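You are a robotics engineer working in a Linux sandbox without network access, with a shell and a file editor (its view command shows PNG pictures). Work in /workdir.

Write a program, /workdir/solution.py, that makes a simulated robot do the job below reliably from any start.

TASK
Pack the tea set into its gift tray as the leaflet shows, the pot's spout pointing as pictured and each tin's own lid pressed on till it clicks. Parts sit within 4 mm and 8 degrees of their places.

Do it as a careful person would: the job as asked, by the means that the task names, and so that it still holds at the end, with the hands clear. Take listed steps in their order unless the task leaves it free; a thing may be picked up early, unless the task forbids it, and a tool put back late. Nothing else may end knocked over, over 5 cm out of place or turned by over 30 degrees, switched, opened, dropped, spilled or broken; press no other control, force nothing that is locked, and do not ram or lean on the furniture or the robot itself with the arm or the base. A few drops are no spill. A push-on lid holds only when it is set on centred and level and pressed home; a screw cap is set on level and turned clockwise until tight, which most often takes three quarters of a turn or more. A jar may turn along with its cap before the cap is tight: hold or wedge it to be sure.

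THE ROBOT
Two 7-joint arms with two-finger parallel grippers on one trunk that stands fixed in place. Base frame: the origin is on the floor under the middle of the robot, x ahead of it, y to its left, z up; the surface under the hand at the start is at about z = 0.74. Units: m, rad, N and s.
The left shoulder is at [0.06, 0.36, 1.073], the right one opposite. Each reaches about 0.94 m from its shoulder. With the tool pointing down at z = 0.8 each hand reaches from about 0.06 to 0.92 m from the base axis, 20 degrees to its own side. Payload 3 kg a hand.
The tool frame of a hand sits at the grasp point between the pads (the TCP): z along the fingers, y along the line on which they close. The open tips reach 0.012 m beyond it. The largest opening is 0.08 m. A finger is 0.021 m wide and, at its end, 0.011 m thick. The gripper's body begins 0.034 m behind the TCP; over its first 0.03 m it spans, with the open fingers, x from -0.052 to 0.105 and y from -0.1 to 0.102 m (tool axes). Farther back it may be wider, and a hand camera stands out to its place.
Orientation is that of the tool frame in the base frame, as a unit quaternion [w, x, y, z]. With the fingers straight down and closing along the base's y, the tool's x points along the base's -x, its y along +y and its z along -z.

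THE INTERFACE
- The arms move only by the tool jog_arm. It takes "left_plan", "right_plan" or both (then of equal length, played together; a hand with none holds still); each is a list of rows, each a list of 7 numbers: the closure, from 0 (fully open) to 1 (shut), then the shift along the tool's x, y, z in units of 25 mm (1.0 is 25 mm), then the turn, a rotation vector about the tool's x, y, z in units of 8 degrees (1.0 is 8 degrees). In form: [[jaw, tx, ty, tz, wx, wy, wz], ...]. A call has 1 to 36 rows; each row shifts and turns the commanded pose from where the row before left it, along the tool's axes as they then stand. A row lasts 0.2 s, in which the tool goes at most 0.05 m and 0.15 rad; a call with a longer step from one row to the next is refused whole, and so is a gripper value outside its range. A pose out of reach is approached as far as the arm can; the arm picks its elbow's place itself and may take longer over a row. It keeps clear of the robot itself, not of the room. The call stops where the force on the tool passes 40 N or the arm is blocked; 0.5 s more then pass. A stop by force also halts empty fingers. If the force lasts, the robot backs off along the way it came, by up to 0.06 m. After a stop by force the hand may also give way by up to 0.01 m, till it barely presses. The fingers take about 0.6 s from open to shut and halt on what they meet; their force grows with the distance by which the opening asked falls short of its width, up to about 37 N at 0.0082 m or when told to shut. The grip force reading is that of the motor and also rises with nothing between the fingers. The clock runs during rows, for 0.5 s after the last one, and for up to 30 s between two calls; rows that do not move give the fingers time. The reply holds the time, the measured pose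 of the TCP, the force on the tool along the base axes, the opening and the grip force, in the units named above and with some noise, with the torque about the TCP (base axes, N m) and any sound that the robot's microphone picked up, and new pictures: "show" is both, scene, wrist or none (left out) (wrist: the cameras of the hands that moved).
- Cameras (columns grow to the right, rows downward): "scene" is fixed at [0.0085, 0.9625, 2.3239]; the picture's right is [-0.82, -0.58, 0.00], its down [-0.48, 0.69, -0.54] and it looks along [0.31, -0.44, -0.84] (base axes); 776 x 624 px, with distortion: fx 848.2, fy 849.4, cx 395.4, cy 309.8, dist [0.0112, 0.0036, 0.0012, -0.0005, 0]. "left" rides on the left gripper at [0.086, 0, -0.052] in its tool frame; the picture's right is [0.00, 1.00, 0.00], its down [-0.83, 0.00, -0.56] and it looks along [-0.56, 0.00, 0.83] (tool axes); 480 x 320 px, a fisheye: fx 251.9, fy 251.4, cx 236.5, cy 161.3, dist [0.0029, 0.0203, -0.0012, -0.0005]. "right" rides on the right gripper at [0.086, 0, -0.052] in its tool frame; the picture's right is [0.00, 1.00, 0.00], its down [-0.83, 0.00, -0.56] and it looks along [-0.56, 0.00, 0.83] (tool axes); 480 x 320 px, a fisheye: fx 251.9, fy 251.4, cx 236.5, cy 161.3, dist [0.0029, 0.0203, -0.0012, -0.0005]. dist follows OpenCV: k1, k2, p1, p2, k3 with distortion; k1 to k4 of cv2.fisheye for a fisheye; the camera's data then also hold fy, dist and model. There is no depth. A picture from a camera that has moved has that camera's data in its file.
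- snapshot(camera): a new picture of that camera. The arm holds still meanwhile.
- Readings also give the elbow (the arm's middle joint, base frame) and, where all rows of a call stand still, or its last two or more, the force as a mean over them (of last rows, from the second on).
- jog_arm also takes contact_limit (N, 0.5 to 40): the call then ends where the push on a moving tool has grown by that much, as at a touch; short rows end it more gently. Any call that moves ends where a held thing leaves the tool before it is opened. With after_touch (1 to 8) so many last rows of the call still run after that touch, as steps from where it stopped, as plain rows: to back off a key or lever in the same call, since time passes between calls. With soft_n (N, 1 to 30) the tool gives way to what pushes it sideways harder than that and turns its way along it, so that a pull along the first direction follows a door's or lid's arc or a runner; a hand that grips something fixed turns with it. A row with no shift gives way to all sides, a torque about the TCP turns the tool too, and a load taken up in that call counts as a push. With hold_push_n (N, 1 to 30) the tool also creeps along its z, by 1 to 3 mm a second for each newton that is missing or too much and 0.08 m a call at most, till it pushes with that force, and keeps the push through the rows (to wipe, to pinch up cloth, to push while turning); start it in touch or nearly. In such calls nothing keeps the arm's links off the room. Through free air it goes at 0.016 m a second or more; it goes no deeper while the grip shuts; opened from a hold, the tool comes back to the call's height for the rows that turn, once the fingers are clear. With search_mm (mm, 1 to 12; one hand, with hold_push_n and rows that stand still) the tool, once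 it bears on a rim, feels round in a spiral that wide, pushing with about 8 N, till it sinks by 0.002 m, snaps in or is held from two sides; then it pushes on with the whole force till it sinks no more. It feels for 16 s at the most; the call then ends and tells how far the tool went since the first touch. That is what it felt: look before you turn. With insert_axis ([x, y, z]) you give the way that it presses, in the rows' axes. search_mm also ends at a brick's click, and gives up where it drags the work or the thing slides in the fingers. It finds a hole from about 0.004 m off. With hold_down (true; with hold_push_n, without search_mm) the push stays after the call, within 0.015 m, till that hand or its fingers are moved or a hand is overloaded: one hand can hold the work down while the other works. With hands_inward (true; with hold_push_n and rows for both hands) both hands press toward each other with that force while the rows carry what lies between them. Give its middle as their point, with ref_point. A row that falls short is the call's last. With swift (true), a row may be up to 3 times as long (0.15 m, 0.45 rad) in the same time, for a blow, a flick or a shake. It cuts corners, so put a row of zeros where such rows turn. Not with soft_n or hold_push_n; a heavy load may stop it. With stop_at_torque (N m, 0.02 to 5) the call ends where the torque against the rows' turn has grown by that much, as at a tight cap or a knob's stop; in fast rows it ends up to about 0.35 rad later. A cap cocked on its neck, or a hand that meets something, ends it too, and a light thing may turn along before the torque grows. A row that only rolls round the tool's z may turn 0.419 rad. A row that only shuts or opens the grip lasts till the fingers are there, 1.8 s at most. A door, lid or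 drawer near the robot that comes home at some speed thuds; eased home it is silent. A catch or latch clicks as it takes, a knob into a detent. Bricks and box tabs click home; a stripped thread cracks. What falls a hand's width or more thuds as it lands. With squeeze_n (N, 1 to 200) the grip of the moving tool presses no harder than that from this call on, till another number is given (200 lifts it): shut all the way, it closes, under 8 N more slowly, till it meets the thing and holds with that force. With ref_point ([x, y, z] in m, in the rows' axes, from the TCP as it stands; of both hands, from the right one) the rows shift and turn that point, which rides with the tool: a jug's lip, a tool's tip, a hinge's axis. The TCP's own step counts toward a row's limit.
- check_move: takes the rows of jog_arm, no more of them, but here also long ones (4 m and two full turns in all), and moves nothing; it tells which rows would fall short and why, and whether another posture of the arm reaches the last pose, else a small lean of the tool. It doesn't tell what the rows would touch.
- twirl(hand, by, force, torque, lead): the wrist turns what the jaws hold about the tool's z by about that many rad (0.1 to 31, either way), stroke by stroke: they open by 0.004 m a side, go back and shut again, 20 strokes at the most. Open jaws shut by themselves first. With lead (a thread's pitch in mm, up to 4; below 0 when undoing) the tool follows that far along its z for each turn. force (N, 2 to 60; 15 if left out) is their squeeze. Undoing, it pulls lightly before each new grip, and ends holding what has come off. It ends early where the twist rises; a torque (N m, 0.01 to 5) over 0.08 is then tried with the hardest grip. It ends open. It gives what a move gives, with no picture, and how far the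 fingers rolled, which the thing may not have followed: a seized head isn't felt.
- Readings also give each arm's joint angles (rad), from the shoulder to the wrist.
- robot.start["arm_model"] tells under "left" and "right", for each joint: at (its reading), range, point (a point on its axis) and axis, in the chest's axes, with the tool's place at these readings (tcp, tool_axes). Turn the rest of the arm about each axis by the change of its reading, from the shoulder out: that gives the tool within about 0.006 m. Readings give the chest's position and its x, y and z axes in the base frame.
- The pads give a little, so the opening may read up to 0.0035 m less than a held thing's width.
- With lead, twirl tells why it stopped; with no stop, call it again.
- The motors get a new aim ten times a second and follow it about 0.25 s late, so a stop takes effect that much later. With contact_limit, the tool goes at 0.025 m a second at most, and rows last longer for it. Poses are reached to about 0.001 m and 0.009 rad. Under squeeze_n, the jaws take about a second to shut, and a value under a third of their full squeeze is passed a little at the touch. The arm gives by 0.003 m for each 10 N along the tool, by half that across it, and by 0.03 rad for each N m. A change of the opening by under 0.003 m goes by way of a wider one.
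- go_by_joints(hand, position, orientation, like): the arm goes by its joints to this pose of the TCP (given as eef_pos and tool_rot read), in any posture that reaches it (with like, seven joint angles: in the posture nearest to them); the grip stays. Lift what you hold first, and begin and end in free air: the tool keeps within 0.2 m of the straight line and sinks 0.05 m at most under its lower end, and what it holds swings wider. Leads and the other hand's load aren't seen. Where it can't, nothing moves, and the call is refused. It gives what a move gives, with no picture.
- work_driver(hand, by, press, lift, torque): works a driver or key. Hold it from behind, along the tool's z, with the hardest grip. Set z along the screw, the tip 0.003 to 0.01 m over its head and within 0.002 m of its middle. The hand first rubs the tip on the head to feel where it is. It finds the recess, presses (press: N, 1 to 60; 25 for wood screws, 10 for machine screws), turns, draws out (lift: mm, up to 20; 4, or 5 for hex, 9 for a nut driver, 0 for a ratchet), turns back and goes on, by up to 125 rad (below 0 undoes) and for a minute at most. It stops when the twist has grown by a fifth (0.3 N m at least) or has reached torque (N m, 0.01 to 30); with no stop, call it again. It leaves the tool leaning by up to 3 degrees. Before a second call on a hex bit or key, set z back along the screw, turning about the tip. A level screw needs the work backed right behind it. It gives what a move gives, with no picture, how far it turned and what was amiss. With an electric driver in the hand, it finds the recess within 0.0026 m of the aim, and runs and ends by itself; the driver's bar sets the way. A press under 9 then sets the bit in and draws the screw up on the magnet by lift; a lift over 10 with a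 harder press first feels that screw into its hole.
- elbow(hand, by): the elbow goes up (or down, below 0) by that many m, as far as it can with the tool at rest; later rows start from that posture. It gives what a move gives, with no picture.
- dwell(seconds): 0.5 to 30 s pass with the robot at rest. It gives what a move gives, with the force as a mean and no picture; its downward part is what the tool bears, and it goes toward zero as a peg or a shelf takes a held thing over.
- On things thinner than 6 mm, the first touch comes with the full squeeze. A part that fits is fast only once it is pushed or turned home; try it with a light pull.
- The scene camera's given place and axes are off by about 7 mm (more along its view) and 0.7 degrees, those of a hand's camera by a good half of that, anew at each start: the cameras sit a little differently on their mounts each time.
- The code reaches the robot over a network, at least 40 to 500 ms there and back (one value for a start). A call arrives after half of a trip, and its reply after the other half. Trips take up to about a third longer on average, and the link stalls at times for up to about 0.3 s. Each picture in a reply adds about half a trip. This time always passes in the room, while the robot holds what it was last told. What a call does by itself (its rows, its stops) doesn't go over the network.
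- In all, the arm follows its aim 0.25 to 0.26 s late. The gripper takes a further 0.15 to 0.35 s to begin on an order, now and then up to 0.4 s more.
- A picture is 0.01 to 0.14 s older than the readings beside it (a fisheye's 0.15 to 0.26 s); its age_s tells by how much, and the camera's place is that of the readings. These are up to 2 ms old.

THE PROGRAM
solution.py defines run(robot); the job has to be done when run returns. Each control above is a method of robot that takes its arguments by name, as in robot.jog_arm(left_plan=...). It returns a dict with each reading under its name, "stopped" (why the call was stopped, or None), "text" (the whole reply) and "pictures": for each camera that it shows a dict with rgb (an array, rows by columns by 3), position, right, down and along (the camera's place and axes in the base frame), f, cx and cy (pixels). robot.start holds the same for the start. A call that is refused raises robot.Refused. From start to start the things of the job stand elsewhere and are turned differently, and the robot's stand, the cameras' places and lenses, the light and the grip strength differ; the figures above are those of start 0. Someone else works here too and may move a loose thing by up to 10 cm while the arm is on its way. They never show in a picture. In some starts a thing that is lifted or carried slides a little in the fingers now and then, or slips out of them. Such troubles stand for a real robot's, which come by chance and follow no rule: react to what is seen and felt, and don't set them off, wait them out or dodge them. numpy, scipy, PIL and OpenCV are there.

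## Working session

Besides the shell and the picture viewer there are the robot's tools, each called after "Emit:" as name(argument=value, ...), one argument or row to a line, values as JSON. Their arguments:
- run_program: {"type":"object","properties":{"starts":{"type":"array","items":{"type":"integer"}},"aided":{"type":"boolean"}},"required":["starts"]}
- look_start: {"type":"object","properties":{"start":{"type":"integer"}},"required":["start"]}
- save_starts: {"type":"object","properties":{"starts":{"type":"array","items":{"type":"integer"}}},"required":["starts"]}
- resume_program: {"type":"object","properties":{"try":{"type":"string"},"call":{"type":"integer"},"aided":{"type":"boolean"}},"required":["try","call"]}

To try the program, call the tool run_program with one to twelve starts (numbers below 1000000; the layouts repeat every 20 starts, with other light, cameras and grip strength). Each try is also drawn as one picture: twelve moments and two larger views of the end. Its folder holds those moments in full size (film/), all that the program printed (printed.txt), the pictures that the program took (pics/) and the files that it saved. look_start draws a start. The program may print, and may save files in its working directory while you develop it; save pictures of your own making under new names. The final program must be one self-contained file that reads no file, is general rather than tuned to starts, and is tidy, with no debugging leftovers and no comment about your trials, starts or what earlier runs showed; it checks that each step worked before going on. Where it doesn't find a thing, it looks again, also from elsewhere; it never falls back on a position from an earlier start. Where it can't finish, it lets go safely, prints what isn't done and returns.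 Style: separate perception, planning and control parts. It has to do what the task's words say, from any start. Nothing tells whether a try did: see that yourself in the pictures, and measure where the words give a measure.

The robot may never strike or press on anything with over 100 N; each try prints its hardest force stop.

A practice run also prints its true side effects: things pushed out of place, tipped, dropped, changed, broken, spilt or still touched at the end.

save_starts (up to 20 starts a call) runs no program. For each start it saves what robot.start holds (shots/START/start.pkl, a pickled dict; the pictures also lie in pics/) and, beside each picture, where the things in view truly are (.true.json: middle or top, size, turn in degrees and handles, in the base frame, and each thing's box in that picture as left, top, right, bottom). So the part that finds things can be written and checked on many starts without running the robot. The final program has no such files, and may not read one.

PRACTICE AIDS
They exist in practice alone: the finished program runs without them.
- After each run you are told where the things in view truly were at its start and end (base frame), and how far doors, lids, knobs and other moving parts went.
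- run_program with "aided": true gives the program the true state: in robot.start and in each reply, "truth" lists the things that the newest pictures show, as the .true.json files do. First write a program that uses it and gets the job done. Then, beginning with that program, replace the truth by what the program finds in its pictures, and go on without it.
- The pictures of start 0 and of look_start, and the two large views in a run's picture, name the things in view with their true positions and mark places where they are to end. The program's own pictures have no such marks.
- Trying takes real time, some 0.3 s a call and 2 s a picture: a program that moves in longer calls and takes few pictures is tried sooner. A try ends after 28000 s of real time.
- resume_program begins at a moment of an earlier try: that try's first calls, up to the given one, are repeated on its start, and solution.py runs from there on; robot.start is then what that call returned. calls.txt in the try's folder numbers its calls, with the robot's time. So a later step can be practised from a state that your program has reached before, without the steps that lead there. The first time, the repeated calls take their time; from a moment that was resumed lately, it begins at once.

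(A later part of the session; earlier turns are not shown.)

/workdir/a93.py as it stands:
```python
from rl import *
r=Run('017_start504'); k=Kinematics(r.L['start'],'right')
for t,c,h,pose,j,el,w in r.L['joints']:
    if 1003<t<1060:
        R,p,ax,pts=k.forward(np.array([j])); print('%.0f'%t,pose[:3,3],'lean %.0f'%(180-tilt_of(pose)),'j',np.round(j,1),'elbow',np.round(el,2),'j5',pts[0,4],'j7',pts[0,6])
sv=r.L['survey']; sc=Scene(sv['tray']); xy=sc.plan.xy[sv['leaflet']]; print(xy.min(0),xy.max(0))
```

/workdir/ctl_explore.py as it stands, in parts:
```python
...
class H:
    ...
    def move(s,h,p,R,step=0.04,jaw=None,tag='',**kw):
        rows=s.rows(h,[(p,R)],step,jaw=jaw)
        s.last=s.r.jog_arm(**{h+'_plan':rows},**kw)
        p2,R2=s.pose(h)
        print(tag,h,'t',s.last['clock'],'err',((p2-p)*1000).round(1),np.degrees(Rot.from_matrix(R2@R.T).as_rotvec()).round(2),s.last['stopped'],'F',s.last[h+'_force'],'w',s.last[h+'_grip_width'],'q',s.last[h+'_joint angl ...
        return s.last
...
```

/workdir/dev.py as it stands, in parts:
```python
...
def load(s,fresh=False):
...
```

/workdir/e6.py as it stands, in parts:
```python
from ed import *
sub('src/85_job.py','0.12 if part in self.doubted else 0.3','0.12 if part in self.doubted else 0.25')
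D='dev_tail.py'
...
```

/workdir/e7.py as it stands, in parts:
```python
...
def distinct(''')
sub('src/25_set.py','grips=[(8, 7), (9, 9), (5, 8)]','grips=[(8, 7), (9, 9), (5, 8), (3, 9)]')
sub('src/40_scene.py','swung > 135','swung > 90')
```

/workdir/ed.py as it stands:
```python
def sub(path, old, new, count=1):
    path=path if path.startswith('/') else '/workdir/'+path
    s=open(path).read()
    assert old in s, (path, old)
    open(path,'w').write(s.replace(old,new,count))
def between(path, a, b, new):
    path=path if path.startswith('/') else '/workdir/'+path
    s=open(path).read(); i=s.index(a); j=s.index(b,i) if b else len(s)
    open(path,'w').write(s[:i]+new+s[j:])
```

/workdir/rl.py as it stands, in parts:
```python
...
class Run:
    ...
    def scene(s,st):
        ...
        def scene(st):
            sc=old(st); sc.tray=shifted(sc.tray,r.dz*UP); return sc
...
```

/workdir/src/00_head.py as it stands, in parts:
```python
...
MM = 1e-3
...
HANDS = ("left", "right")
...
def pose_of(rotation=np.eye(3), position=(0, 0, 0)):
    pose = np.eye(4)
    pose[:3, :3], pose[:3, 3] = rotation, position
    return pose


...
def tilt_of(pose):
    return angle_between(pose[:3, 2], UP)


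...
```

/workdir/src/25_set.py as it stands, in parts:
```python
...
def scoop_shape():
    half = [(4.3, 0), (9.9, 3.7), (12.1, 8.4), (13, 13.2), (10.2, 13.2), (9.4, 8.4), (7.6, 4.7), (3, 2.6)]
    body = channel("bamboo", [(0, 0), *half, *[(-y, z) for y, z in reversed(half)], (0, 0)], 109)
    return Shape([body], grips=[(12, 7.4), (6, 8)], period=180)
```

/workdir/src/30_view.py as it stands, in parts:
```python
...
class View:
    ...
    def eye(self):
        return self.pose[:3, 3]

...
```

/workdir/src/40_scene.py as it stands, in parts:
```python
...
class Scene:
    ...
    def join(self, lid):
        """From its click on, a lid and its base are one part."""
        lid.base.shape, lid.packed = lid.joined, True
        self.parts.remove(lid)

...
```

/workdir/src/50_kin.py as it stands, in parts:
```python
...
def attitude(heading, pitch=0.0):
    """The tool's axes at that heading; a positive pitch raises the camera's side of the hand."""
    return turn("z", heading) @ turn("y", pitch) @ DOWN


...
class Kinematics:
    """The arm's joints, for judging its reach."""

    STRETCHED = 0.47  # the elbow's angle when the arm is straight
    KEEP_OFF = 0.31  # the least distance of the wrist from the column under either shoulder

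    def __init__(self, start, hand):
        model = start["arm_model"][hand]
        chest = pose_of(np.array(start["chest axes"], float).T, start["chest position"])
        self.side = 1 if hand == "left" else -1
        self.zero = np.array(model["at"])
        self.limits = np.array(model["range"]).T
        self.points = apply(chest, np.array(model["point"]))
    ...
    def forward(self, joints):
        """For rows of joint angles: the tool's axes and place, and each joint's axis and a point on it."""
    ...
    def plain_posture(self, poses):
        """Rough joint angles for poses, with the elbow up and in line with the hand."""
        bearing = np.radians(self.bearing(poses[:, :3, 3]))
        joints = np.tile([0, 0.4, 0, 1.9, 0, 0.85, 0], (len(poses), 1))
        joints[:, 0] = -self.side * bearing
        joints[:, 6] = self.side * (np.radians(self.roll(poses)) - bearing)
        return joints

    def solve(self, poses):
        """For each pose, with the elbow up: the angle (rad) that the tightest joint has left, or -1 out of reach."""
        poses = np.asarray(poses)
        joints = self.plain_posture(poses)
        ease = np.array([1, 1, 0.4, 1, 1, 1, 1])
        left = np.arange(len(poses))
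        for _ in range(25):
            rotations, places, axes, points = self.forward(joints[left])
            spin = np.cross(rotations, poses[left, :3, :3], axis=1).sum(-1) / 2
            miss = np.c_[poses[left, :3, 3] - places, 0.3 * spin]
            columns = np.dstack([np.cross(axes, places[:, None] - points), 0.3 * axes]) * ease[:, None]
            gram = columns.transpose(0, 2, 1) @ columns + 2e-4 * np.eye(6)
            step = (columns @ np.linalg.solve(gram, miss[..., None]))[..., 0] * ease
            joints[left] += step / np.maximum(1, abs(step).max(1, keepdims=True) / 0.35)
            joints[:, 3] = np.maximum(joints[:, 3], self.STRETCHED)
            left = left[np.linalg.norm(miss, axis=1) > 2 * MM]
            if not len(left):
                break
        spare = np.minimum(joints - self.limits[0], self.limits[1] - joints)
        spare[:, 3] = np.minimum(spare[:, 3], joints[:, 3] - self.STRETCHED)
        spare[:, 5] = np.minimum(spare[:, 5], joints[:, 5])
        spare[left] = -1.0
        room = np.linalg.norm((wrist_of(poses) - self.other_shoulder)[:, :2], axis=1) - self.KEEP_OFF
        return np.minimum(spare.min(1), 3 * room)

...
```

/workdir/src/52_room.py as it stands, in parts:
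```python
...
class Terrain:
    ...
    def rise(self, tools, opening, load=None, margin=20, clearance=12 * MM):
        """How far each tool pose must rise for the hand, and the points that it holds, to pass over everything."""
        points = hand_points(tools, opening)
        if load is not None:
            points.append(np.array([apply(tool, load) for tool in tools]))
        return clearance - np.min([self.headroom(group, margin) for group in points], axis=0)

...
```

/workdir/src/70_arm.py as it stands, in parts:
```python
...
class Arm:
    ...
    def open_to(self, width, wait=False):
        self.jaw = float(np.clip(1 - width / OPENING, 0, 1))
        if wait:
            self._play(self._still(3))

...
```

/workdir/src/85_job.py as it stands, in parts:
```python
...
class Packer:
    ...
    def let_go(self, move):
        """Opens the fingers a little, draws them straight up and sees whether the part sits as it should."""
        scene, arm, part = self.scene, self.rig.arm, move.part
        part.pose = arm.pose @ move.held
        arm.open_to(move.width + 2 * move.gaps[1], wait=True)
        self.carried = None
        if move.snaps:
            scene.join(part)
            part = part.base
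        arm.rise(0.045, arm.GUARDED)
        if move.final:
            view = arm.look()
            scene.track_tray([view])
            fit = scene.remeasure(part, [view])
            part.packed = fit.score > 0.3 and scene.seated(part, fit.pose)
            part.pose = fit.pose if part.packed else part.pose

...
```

```bash
cd /workdir; python a93.py 2>&1 | cut -c1-220; cat > a94.py <<'E'
from rl import *
r=Run('017_start504'); k=Kinematics(r.L['start'],'right')
print(k.limits)
def full(k,poses):
    poses=np.asarray(poses); joints=k.plain_posture(poses); ease=np.array([1,1,.4,1,1,1,1])
    for _ in range(25):
        rotations,places,axes,points=k.forward(joints)
        spin=np.cross(rotations,poses[:,:3,:3],axis=1).sum(-1)/2
        miss=np.c_[poses[:,:3,3]-places,.3*spin]
        columns=np.dstack([np.cross(axes,places[:,None]-points),.3*axes])*ease[:,None]
        gram=columns.transpose(0,2,1)@columns+2e-4*np.eye(6)
        step=(columns@np.linalg.solve(gram,miss[...,None]))[...,0]*ease
        joints+=step/np.maximum(1,abs(step).max(1,keepdims=True)/.35)
    return joints,points
for h in (176,150,120,90,60,0,-60,-90,-120):
  for pitch in (60,45,-45,-60):
    P=pose_of(attitude(h,pitch),(.614,-.1,.785)); j,p=full(k,[P]); print(h,pitch,'spare %.2f'%k.solve([P])[0],j[0],'j5',p[0,4],'el',p[0,3])
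E
python a94.py
```

```text
1006 [ 0.71 -0.17  0.78] lean 30 j [-0.4  0.9  0.6  1.9 -0.6  0.1 -0.4] elbow [ 0.35 -0.43  1.21] j5 [ 0.57 -0.29  0.92] j7 [ 0.68 -0.21  0.86]
1012 [ 0.71 -0.17  0.78] lean 30 j [ 0.   0.8  0.3  1.9  0.8  0.1 -1.5] elbow [ 0.34 -0.33  1.24] j5 [ 0.57 -0.2   0.95] j7 [ 0.67 -0.21  0.86]
1021 [ 0.62 -0.1   0.81] lean 60 j [ 1.4  1.1 -0.8  2.2  0.5 -0.5 -2.4] elbow [ 0.16 -0.06  1.15] j5 [ 0.41 -0.14  0.86] j7 [ 0.53 -0.09  0.86]
1025 [ 0.61 -0.1   0.82] lean 60 j [ 1.5  1.1 -0.8  2.3  0.5 -0.6 -2.4] elbow [ 0.15 -0.06  1.16] j5 [ 0.4  -0.15  0.86] j7 [ 0.53 -0.09  0.87]
1028 [ 0.61 -0.1   0.86] lean 60 j [ 1.5  1.  -0.9  2.3  0.5 -0.5 -2.4] elbow [ 0.15 -0.07  1.19] j5 [ 0.4  -0.14  0.9 ] j7 [ 0.53 -0.1   0.91]
1029 [ 0.61 -0.1   0.86] lean 60 j [ 1.5  1.  -0.9  2.3  0.5 -0.5 -2.4] elbow [ 0.15 -0.07  1.19] j5 [ 0.4  -0.14  0.9 ] j7 [ 0.53 -0.1   0.91]
1031 [ 0.61 -0.1   0.86] lean 60 j [ 1.4  1.  -0.8  2.3  0.6 -0.6 -2.5] elbow [ 0.16 -0.07  1.2 ] j5 [ 0.4  -0.14  0.9 ] j7 [ 0.53 -0.1   0.91]
1043 [ 0.61 -0.07  0.81] lean 60 j [ 0.5  1.2 -0.5  1.   1.   2.   0.5] elbow [ 0.36 -0.23  1.11] j5 [ 0.72 -0.16  0.98] j7 [ 0.69 -0.11  0.86]
1045 [ 0.61 -0.07  0.79] lean 60 j [ 0.5  1.3 -0.5  0.9  1.   2.   0.5] elbow [ 0.36 -0.23  1.1 ] j5 [ 0.72 -0.16  0.97] j7 [ 0.69 -0.11  0.84]
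1046 [ 0.61 -0.07  0.79] lean 60 j [ 0.5  1.3 -0.5  0.9  1.   2.   0.5] elbow [ 0.36 -0.23  1.1 ] j5 [ 0.72 -0.16  0.97] j7 [ 0.69 -0.11  0.84]
1048 [ 0.61 -0.07  0.79] lean 60 j [ 0.5  1.3 -0.5  0.9  1.   2.   0.5] elbow [ 0.36 -0.23  1.1 ] j5 [ 0.72 -0.16  0.97] j7 [ 0.69 -0.11  0.84]
1050 [ 0.61 -0.07  0.79] lean 60 j [ 0.5  1.3 -0.5  0.9  1.   2.   0.5] elbow [ 0.36 -0.24  1.09] j5 [ 0.72 -0.16  0.96] j7 [ 0.69 -0.11  0.84]
1053 [ 0.61 -0.07  0.78] lean 60 j [ 0.5  1.3 -0.5  0.9  1.   2.   0.5] elbow [ 0.36 -0.24  1.09] j5 [ 0.72 -0.16  0.95] j7 [ 0.69 -0.11  0.83]
1055 [ 0.61 -0.07  0.78] lean 60 j [ 0.5  1.3 -0.5  0.9  1.   2.   0.5] elbow [ 0.36 -0.24  1.09] j5 [ 0.72 -0.16  0.95] j7 [ 0.69 -0.11  0.83]
1058 [ 0.61 -0.07  0.83] lean 60 j [ 0.5  1.2 -0.5  1.   1.   2.   0.5] elbow [ 0.36 -0.23  1.12] j5 [ 0.72 -0.17  1.  ] j7 [ 0.69 -0.11  0.88]
[ 0.82 -0.14] [1.11 0.56]
[[-2.86 -1.73 -2.86  0.1  -2.86 -0.58 -3.65]
 [ 2.86  1.73  2.86  3.04  2.86  3.12  2.08]]
176 60 spare 0.56 [ 0.94  0.69 -0.41  2.07 -2.3   0.56 -0.15] j5 [ 0.48 -0.1   0.96] el [ 0.24 -0.17  1.27]
176 45 spare 0.17 [ 0.94  0.72 -0.52  1.96 -2.16  0.17 -0.31] j5 [ 0.53 -0.12  0.99] el [ 0.25 -0.17  1.26]
176 -45 spare 0.64 [ 0.32  1.08  0.03  1.11  0.27  1.68 -2.8 ] j5 [ 0.7  -0.14  0.99] el [ 0.36 -0.26  1.15]
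176 -60 spare -1.00 [ 0.28  1.55  0.1   0.33  0.31  2.23 -2.68] j5 [ 0.74 -0.15  0.96] el [ 0.37 -0.27  1.05]
150 60 spare 0.70 [ 0.83  0.7  -0.23  2.01 -1.62  0.8  -0.51] j5 [ 0.47 -0.07  0.96] el [ 0.25 -0.18  1.26]
150 45 spare 0.55 [ 0.74  0.65 -0.23  2.01 -1.42  0.55 -0.74] j5 [ 0.5  -0.1   0.98] el [ 0.26 -0.2   1.27]
150 -45 spare 0.79 [ 0.24  0.94  0.05  1.41  0.5   1.42 -2.58] j5 [ 0.67 -0.19  0.98] el [ 0.35 -0.28  1.19]
150 -60 spare 0.60 [ 0.18  1.13  0.06  1.13  0.59  1.73 -2.56] j5 [ 0.71 -0.21  0.95] el [ 0.37 -0.3   1.13]
120 60 spare 0.73 [ 0.8   0.83 -0.13  1.75 -1.06  1.16 -0.64] j5 [ 0.5  -0.    0.95] el [ 0.27 -0.16  1.23]
120 45 spare 0.82 [ 0.72  0.74 -0.12  1.83 -0.93  0.93 -0.76] j5 [ 0.51 -0.04  0.98] el [ 0.27 -0.19  1.25]
120 -45 spare 0.95 [ 0.17  0.78  0.1   1.74  0.81  1.05 -2.41] j5 [ 0.61 -0.22  0.98] el [ 0.33 -0.3   1.24]
120 -60 spare 0.84 [ 0.1   0.89  0.11  1.63  0.92  1.29 -2.5 ] j5 [ 0.64 -0.25  0.95] el [ 0.35 -0.32  1.21]
90 60 spare 0.69 [ 0.73  1.04 -0.08  1.31 -0.69  1.58 -0.62] j5 [0.56 0.04 0.95] el [ 0.3  -0.16  1.16]
90 45 spare 0.85 [ 0.66  0.88 -0.06  1.52 -0.59  1.3  -0.63] j5 [ 0.56 -0.    0.98] el [ 0.3  -0.18  1.21]
90 -45 spare 0.67 [ 0.14  0.67  0.19  1.97  1.24  0.67 -2.37] j5 [ 0.55 -0.2   0.98] el [ 0.32 -0.31  1.27]
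90 -60 spare 0.91 [ 0.06  0.73  0.19  1.94  1.41  0.91 -2.57] j5 [ 0.57 -0.24  0.95] el [ 0.33 -0.33  1.25]
60 60 spare -1.00 [ 0.62  1.48 -0.09  0.46 -0.39  2.14 -0.52] j5 [0.64 0.04 0.96] el [ 0.33 -0.18  1.02]
60 45 spare 0.67 [ 0.58  1.05 -0.03  1.17 -0.32  1.63 -0.4 ] j5 [ 0.63 -0.01  0.99] el [ 0.33 -0.19  1.16]
60 -45 spare 0.27 [ 0.02  0.68  0.43  2.    1.92  0.27 -2.63] j5 [ 0.53 -0.16  0.99] el [ 0.32 -0.32  1.27]
60 -60 spare 0.61 [-0.02  0.68  0.36  2.07  2.13  0.61 -2.88] j5 [ 0.53 -0.21  0.96] el [ 0.32 -0.34  1.27]
0 60 spare -1.00 [0.3  1.56 0.09 0.31 0.27 2.26 0.41] j5 [ 0.73 -0.14  0.96] el [ 0.37 -0.26  1.06]
0 45 spare 0.60 [0.34 1.11 0.02 1.07 0.23 1.71 0.3 ] j5 [ 0.7  -0.13  0.99] el [ 0.36 -0.25  1.14]
0 -45 spare -0.54 [ 1.46  1.23 -1.12  2.18 -0.68 -0.54  1.8 ] j5 [ 0.48 -0.19  0.95] el [ 0.17 -0.06  1.14]
0 -60 spare -0.62 [ 1.67  1.59 -1.18  2.25 -0.24 -0.62  1.82] j5 [ 0.45 -0.19  0.91] el [ 0.11 -0.04  1.04]
-60 60 spare 0.84 [0.1  0.89 0.11 1.63 0.92 1.29 0.65] j5 [ 0.64 -0.25  0.95] el [ 0.35 -0.32  1.21]
-60 45 spare 0.95 [0.17 0.78 0.1  1.74 0.81 1.05 0.73] j5 [ 0.61 -0.22  0.98] el [ 0.33 -0.3   1.24]
-60 -45 spare -0.31 [ 0.72  0.74 -0.12  1.83 -0.93  0.93  2.38] j5 [ 0.51 -0.04  0.98] el [ 0.27 -0.19  1.25]
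-60 -60 spare -0.43 [ 0.8   0.83 -0.13  1.75 -1.06  1.16  2.5 ] j5 [ 0.5  -0.    0.95] el [ 0.27 -0.16  1.23]
-90 60 spare 0.91 [0.06 0.73 0.19 1.94 1.41 0.91 0.57] j5 [ 0.57 -0.24  0.95] el [ 0.33 -0.33  1.25]
-90 45 spare 0.67 [0.14 0.67 0.19 1.97 1.24 0.67 0.77] j5 [ 0.55 -0.2   0.98] el [ 0.32 -0.31  1.27]
-90 -45 spare -0.44 [ 0.66  0.88 -0.06  1.52 -0.59  1.3   2.51] j5 [ 0.56 -0.    0.98] el [ 0.3  -0.18  1.21]
-90 -60 spare -0.45 [ 0.73  1.04 -0.08  1.31 -0.69  1.58  2.53] j5 [0.56 0.04 0.95] el [ 0.3  -0.16  1.16]
-120 60 spare -2.37 [-0.02  0.68  0.36  2.07  2.13  0.61 -6.02] j5 [ 0.53 -0.21  0.96] el [ 0.32 -0.34  1.27]
-120 45 spare -2.12 [ 0.02  0.68  0.43  2.    1.92  0.27 -5.77] j5 [ 0.53 -0.16  0.99] el [ 0.32 -0.32  1.27]
-120 -45 spare 0.11 [ 0.58  1.05 -0.03  1.17 -0.32  1.63 -3.54] j5 [ 0.63 -0.01  0.99] el [ 0.33 -0.19  1.16]
-120 -60 spare -1.00 [ 0.62  1.48 -0.09  0.46 -0.39  2.14 -3.66] j5 [0.64 0.04 0.96] el [ 0.33 -0.18  1.02]
```

```bash
cd /workdir; cat > a95.py <<'E'
from rl import *
import sys
def full(k,poses):
    poses=np.asarray(poses); joints=k.plain_posture(poses); ease=np.array([1,1,.4,1,1,1,1])
    for _ in range(25):
        rotations,places,axes,points=k.forward(joints)
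        spin=np.cross(rotations,poses[:,:3,:3],axis=1).sum(-1)/2
        miss=np.c_[poses[:,:3,3]-places,.3*spin]
        columns=np.dstack([np.cross(axes,places[:,None]-points),.3*axes])*ease[:,None]
        gram=columns.transpose(0,2,1)@columns+2e-4*np.eye(6)
        step=(columns@np.linalg.solve(gram,miss[...,None]))[...,0]*ease
        joints+=step/np.maximum(1,abs(step).max(1,keepdims=True)/.35)
    return joints,points
rows=[]
for d in sorted(glob.glob('runs/01[3-7]_*')):
    if not os.path.exists(d+'/log.pkl'): continue
    L=pickle.load(open(d+'/log.pkl','rb'))
    if 'joints' not in L: continue
    for hand in HANDS:
        k=Kinematics(L['start'],hand); J=[x for x in L['joints'] if x[2]==hand]
        if not J: continue
        q=np.array([x[4] for x in J]); P=np.array([x[3] for x in J]); pts=k.forward(q)[3]; m,mp=full(k,P)
        for x,a,b,c,p in zip(J,q,m,pts,P): rows.append((d[5:],x[0],hand,a,b,c[4,2],p))
print(len(rows))
z=np.array([r[5] for r in rows]); print(np.percentile(z,[0,.1,1,5,50]))
last=None
for r in rows:
    if (r[5]<.925 or abs(r[4][4])>1.5 and r[6][2,3]<.83) and (last is None or r[0]!=last[0] or r[1]-last[1]>20):
        last=r; print(r[0],'%.0f'%r[1],r[2][0],'z5 %.3f'%r[5],'real',r[3][[2,4,5]],'model',r[4][[2,4,5]],'lean %.0f'%(180-tilt_of(r[6])),r[6][:3,3])
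E
python a95.py | cut -c1-170 | head -90
```

```text
32771
[0.86 0.9  0.95 0.95 1.04]
013_start200 1076 l z5 0.900 real [-0.68  0.79 -0.55] model [0.   0.   0.26] lean 90 [0.45 0.45 0.81]
013_start200 1157 l z5 0.923 real [-0.42  1.06 -0.47] model [0.   0.   0.25] lean 90 [0.45 0.43 0.8 ]
013_start200 1183 l z5 0.882 real [-0.73  1.03 -0.42] model [0.   0.   0.28] lean 90 [0.45 0.43 0.82]
013_start200 1203 l z5 0.889 real [-0.77  1.09 -0.4 ] model [0.   0.   0.32] lean 90 [0.45 0.43 0.83]
013_start200 1224 l z5 0.876 real [-0.68  1.42 -0.57] model [0.  0.  0.4] lean 90 [0.45 0.43 0.86]
013_start203 1748 l z5 0.894 real [-0.88  1.34  0.3 ] model [0.  0.  0.1] lean 90 [0.39 0.32 0.79]
013_start203 1771 l z5 0.895 real [-0.9   1.21  0.36] model [0.   0.   0.14] lean 90 [0.39 0.31 0.8 ]
013_start204 3496 r z5 0.919 real [ 0.49 -1.51 -0.08] model [-0.01 -0.06  0.56] lean 20 [ 0.59 -0.06  0.78]
013_start210 721 r z5 1.000 real [0.44 2.51 0.41] model [0.25 2.47 0.46] lean 44 [ 0.46 -0.16  0.79]
013_start211 638 r z5 0.984 real [0.26 1.54 0.24] model [0.14 1.56 0.27] lean 19 [ 0.36 -0.26  0.76]
014_start220 470 r z5 0.997 real [ 0.52 -2.22  0.99] model [-0.16 -2.18  0.84] lean 58 [ 0.44 -0.15  0.82]
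014_start224 839 r z5 0.973 real [0.27 1.46 0.84] model [0.19 1.5  0.88] lean 60 [ 0.63 -0.17  0.81]
014_start231 749 r z5 0.984 real [-0.14  1.59  0.51] model [0.11 1.57 0.44] lean 28 [ 0.36 -0.27  0.76]
015_start302 866 r z5 0.987 real [2.48 1.64 0.68] model [0.16 1.51 0.4 ] lean 28 [ 0.41 -0.21  0.77]
015_start311 779 r z5 0.983 real [-0.01  1.58  0.49] model [0.11 1.57 0.46] lean 29 [ 0.36 -0.27  0.76]
015_start313 1045 r z5 0.960 real [ 0.95  0.4  -0.04] model [0.16 1.5  0.42] lean 28 [ 0.42 -0.22  0.76]
015_start315 714 r z5 0.907 real [0.36 0.94 0.67] model [0.23 1.08 0.72] lean 54 [ 0.88 -0.43  0.76]
015_start318 921 r z5 1.013 real [0.45 1.52 0.34] model [0.1  1.56 0.39] lean 26 [ 0.37 -0.22  0.79]
016_start411 785 r z5 0.985 real [0.49 1.55 0.35] model [0.11 1.59 0.45] lean 28 [ 0.36 -0.27  0.76]
016_start416 816 r z5 0.985 real [0.82 1.49 0.67] model [0.11 1.64 0.97] lean 60 [ 0.48 -0.32  0.81]
016_start418 1002 r z5 1.011 real [0.24 1.56 0.53] model [0.09 1.57 0.56] lean 35 [ 0.37 -0.22  0.8 ]
017_start504 930 l z5 0.912 real [ 0.62 -0.5  -0.36] model [0.49 2.05 0.17] lean 47 [0.61 0.02 0.83]
017_start504 2154 l z5 1.029 real [0.73 1.75 0.17] model [0.17 1.76 0.31] lean 30 [0.48 0.29 0.81]
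017_start505 704 r z5 0.972 real [0.66 1.31 0.52] model [0.17 1.51 0.77] lean 51 [ 0.51 -0.13  0.78]
017_start508 480 r z5 1.012 real [-0.55 -1.6   0.5 ] model [-0.18 -1.68  0.65] lean 48 [ 0.57 -0.27  0.82]
017_start508 2041 r z5 1.001 real [0.79 1.86 0.46] model [0.2  1.94 0.73] lean 55 [ 0.52 -0.14  0.81]
017_start514 1760 r z5 0.923 real [-0.04 -0.08 -0.45] model [ 0.04  0.01 -0.45] lean 32 [ 0.59 -0.22  0.79]
017_start518 1399 r z5 1.011 real [0.52 1.59 0.49] model [0.09 1.63 0.57] lean 36 [ 0.37 -0.21  0.79]
```

```bash
cd /workdir; cp -r src src_bak8; cat > e9.py <<'E'
from ed import *
sub('src/50_kin.py','''    KEEP_OFF = 0.31  # the least''','''    WRIST_TWIST = 1.9  # past this angle of the forearm's roll the wrist may bend the other way and hang low
    KEEP_OFF = 0.31  # the least''')
sub('src/50_kin.py','''        spare[:, 5] = np.minimum(spare[:, 5], joints[:, 5])''','''        spare[:, 4] = self.WRIST_TWIST - abs(joints[:, 4])
        spare[:, 5] = np.minimum(spare[:, 5], joints[:, 5])''')
sub('src/25_set.py','grips=[(12, 7.4), (6, 8)]','grips=[(12, 8), (6, 8)]')
sub('src/85_job.py','''        part.pose = arm.pose @ move.held
        arm.open_to(move.width + 2 * move.gaps[1], wait=True)
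        self.carried = None
        if move.snaps:
            scene.join(part)
            part = part.base
        arm.rise(0.045, arm.GUARDED)''','''        part.pose, self.carried = arm.pose @ move.held, None
        if move.snaps:
            scene.join(part)
            part = part.base
        arm.open_to(move.width + 2 * move.gaps[1])
        arm.rise(MM, arm.CREEP)
        arm.rise(0.045, arm.GUARDED)''')
E
python e9.py; (python t7.py 0 1 2 3 4 5 6 7 8 9 > t7a_new.txt 2>&1 &) ; python t7.py 10 11 12 13 14 15 16 17 18 19 > t7b_new.txt 2>&1; sleep 15; for f in a b; do diff <(cut -d' ' -f1,3- t7$f.txt) <(cut -d' ' -f1,3- t7${f}_new.txt); done | cut -c1-330; grep -n -B14 -A6 "40 N\|force on" runs/017_start518/dev.txt | cut -c1-220 | head -40
```

```text
2c2
< 11 pot:r(10>10) ~scoop:rt0>0 ~scoop:lt0>0 L-redT:r(20>-5)[g5/4] L-greenT:r(-16>0)[g7/4] L-blackT:l[g5/3] ~tortoise:l(-26>46)[g3/7]t129>60 tortoise:r(50>-10) cup1(gre:l(20>20) cup2(whi:l(-10>-10) cup4(blu:l(20>20)
---
> 11 pot:r(10>10) ~scoop:rt0>0 ~scoop:lt0>0 L-redT:r(20>-5)[g5/4] L-greenT:r(5>20)[g7/4] L-blackT:l[g5/3] ~tortoise:l(-26>46)[g3/7]t129>60 ~tortoise:l(0>48)t60>12 cup1(gre:l(20>20) cup2(whi:l(-10>-10) cup4(blu:l(20>20)
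8c8
< 17 L-pot:l(7>-5) ~scoop:lt0>0 ~redT:r(-14>51)t89>24 L-redT:r(-10>-10)[g7/4] L-greenT:r[g7/4] L-blackT:r[g7/3] scoop:r[g7/4]
---
> 17 L-pot:l(7>-5) ~redT:r(34>-31)t89>24 L-redT:r(-10>-10)[g7/4] L-greenT:r[g7/4] L-blackT:r[g7/3] ~scoop:l(-20>-20)[g3/7]t0>0 scoop:l[g7/4]
10c10
< 19 ~redT:r(-14>56)t90>24 ~greenT:r(25>-41)t90>24 L-redT:r[g7/4] L-greenT:r[g7/4] L-blackT:r[g7/4] ~scoop:l(-20>-20)t0>0
---
> 19 ~redT:r(-14>56)t90>24 ~greenT:r(25>-41)t90>24 L-redT:r[g7/4] L-greenT:r[g7/4] L-blackT:r[g7/4] ~scoop:l(-10>-10)t0>0
155-1226    held blackT v101 0.75 moved (-0.4,0.3,0.5) tilt 0 err(-0.3,0.5,-1.3) tilt 0/0 yaw -1
156-1226    track v101 True (-0.7,0.3,-0.1) yaw -89.9
157-1233    feel touched True miss (0.4,0.2,8.2) F [-1.2, 1.3, -0.3]
158-1239    track v102 True (0.4,-0.1,-0.0) yaw -89.8
159-1239    refit blackT v102 0.64 moved (0.7,-0.3,-0.2) tilt 0 err(1.0,0.6,-0.6) tilt 0/0 yaw -1
160-1239    seated blackT True (-0.1,0.7,0.0) tilt 0.0 yaw 0.3
161-1239 == advance L-redT
162-1249    review L-redT v103 0.77 moved (-0.1,0.6,-0.0) tilt 0 err(0.5,0.2,-1.0) tilt 0/0
163-1250    move L-redT right final from [ 0.3  -0.17] pitch -10>-10 head -140>-140 w 37.4 gaps (7.0,3.0)
164-1259    refit L-redT v105 0.79 moved (-0.2,0.0,0.0) tilt 0 err(0.3,0.2,-1.0) tilt 0/0
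165-1262    feel touched False miss (-0.6,-0.5,0.5) F [-0.2, -0.6, -0.7]
166-1264    grip w 37.7 f 21.2
167-1276    held L-redT v106 0.40 moved (0.2,-0.1,0.5) tilt 1 err(0.2,0.2,-0.5) tilt 1/0
168-1276    track v106 True (0.1,0.2,0.3) yaw -89.9
169:1285    reply {'contact_limit': 3.0} stopped in row 13 (right hand): the force on the tool changed by as much as was asked; the commanded pose now lies on the row's line, as far along as the tool got heard snap F [-0
170-1285    feel touched True miss (0.9,0.4,8.4) F [-0.4, -0.1, -0.1]
171-1289    reply {'hold_push_n': 10} None heard None F [-1.2, -0.1, 10.8] at (460.7,165.1,809.3) w 37.7
172-1295    track v107 True (-0.1,-0.1,-0.1) yaw -90.0
173-1295    refit redT v107 0.46 moved (1.5,0.8,0.0) tilt 0 err(1.5,0.8,2.3) tilt 0/0 yaw 1
174-1295    seated redT True (-1.5,1.6,0.0) tilt 0.0 yaw -0.5
175-1295 == advance L-greenT
176-1303    elbow left 0.19>0.07 [ 0.2 -0.7 -0.9  2.4 -0.6  1.3  0.1] [-0.3 -0.5 -0.5  2.4 -0.2  1.2 -0.2]
177-1315    review L-greenT v108 0.89 moved (-0.9,-1.0,0.1) tilt 0 err(-0.6,-0.7,-0.8) tilt 0/0
178-1315    move L-greenT left final from [ 0.48 -0.2 ] pitch 0>0 head 140>140 w 37.4 gaps (7.0,3.0)
179-1323    refit L-greenT v110 0.72 moved (0.1,0.1,0.0) tilt 0 err(-0.5,-0.6,-0.8) tilt 0/0
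180-1325    feel touched False miss (-0.6,0.5,1.2) F [-0.5, -0.8, -0.1]
181-1328    grip w 37.3 f 21.3
182-1330    elbow left 0.13>0.06 [ 0.3  1.1  0.8  1.5 -1.   1.  -2.4] [ 0.6  0.9  0.4  1.5 -0.4  0.8 -2.7]
183-1339    held L-greenT v111 0.68 moved (-0.1,0.3,0.3) tilt 1 err(-0.6,-0.4,-0.3) tilt 1/2
184-1339    track v111 True (-1.4,-0.9,0.2) yaw -89.8
185:1348    reply {'contact_limit': 3.0} stopped in row 14 (left hand): the force on the tool changed by as much as was asked; the commanded pose now lies on the row's line, as far along as the tool got heard snap F [-0.
186-1348    feel touched True miss (-0.4,-0.1,8.4) F [-0.7, -0.8, 0.5]
187-1353    reply {'hold_push_n': 10} None heard None F [-1.5, -0.8, 10.0] at (458.3,112.0,810.1) w 37.3
188-1363    track v112 True (0.1,0.0,-0.1) yaw -89.7
189-1363    refit greenT v112 0.39 moved (0.2,0.5,0.0) tilt 0 err(0.2,0.0,2.4) tilt 0/0 yaw 1
190-1363    seated greenT True (-1.3,1.2,0.0) tilt 0.0 yaw 1.5
191-1363 == advance L-blackT
192-1389    review L-blackT v113 0.84 moved (1.0,1.1,-1.6) tilt 36 
193-1390    move L-blackT right final from [ 0.37 -0.21] pitch 36>0 head -92>113 w 37.2 gaps (5.0,4.0)
194-1405    refit L-blackT v115 0.83 moved (-0.2,0.1,0.3) tilt 36 
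```

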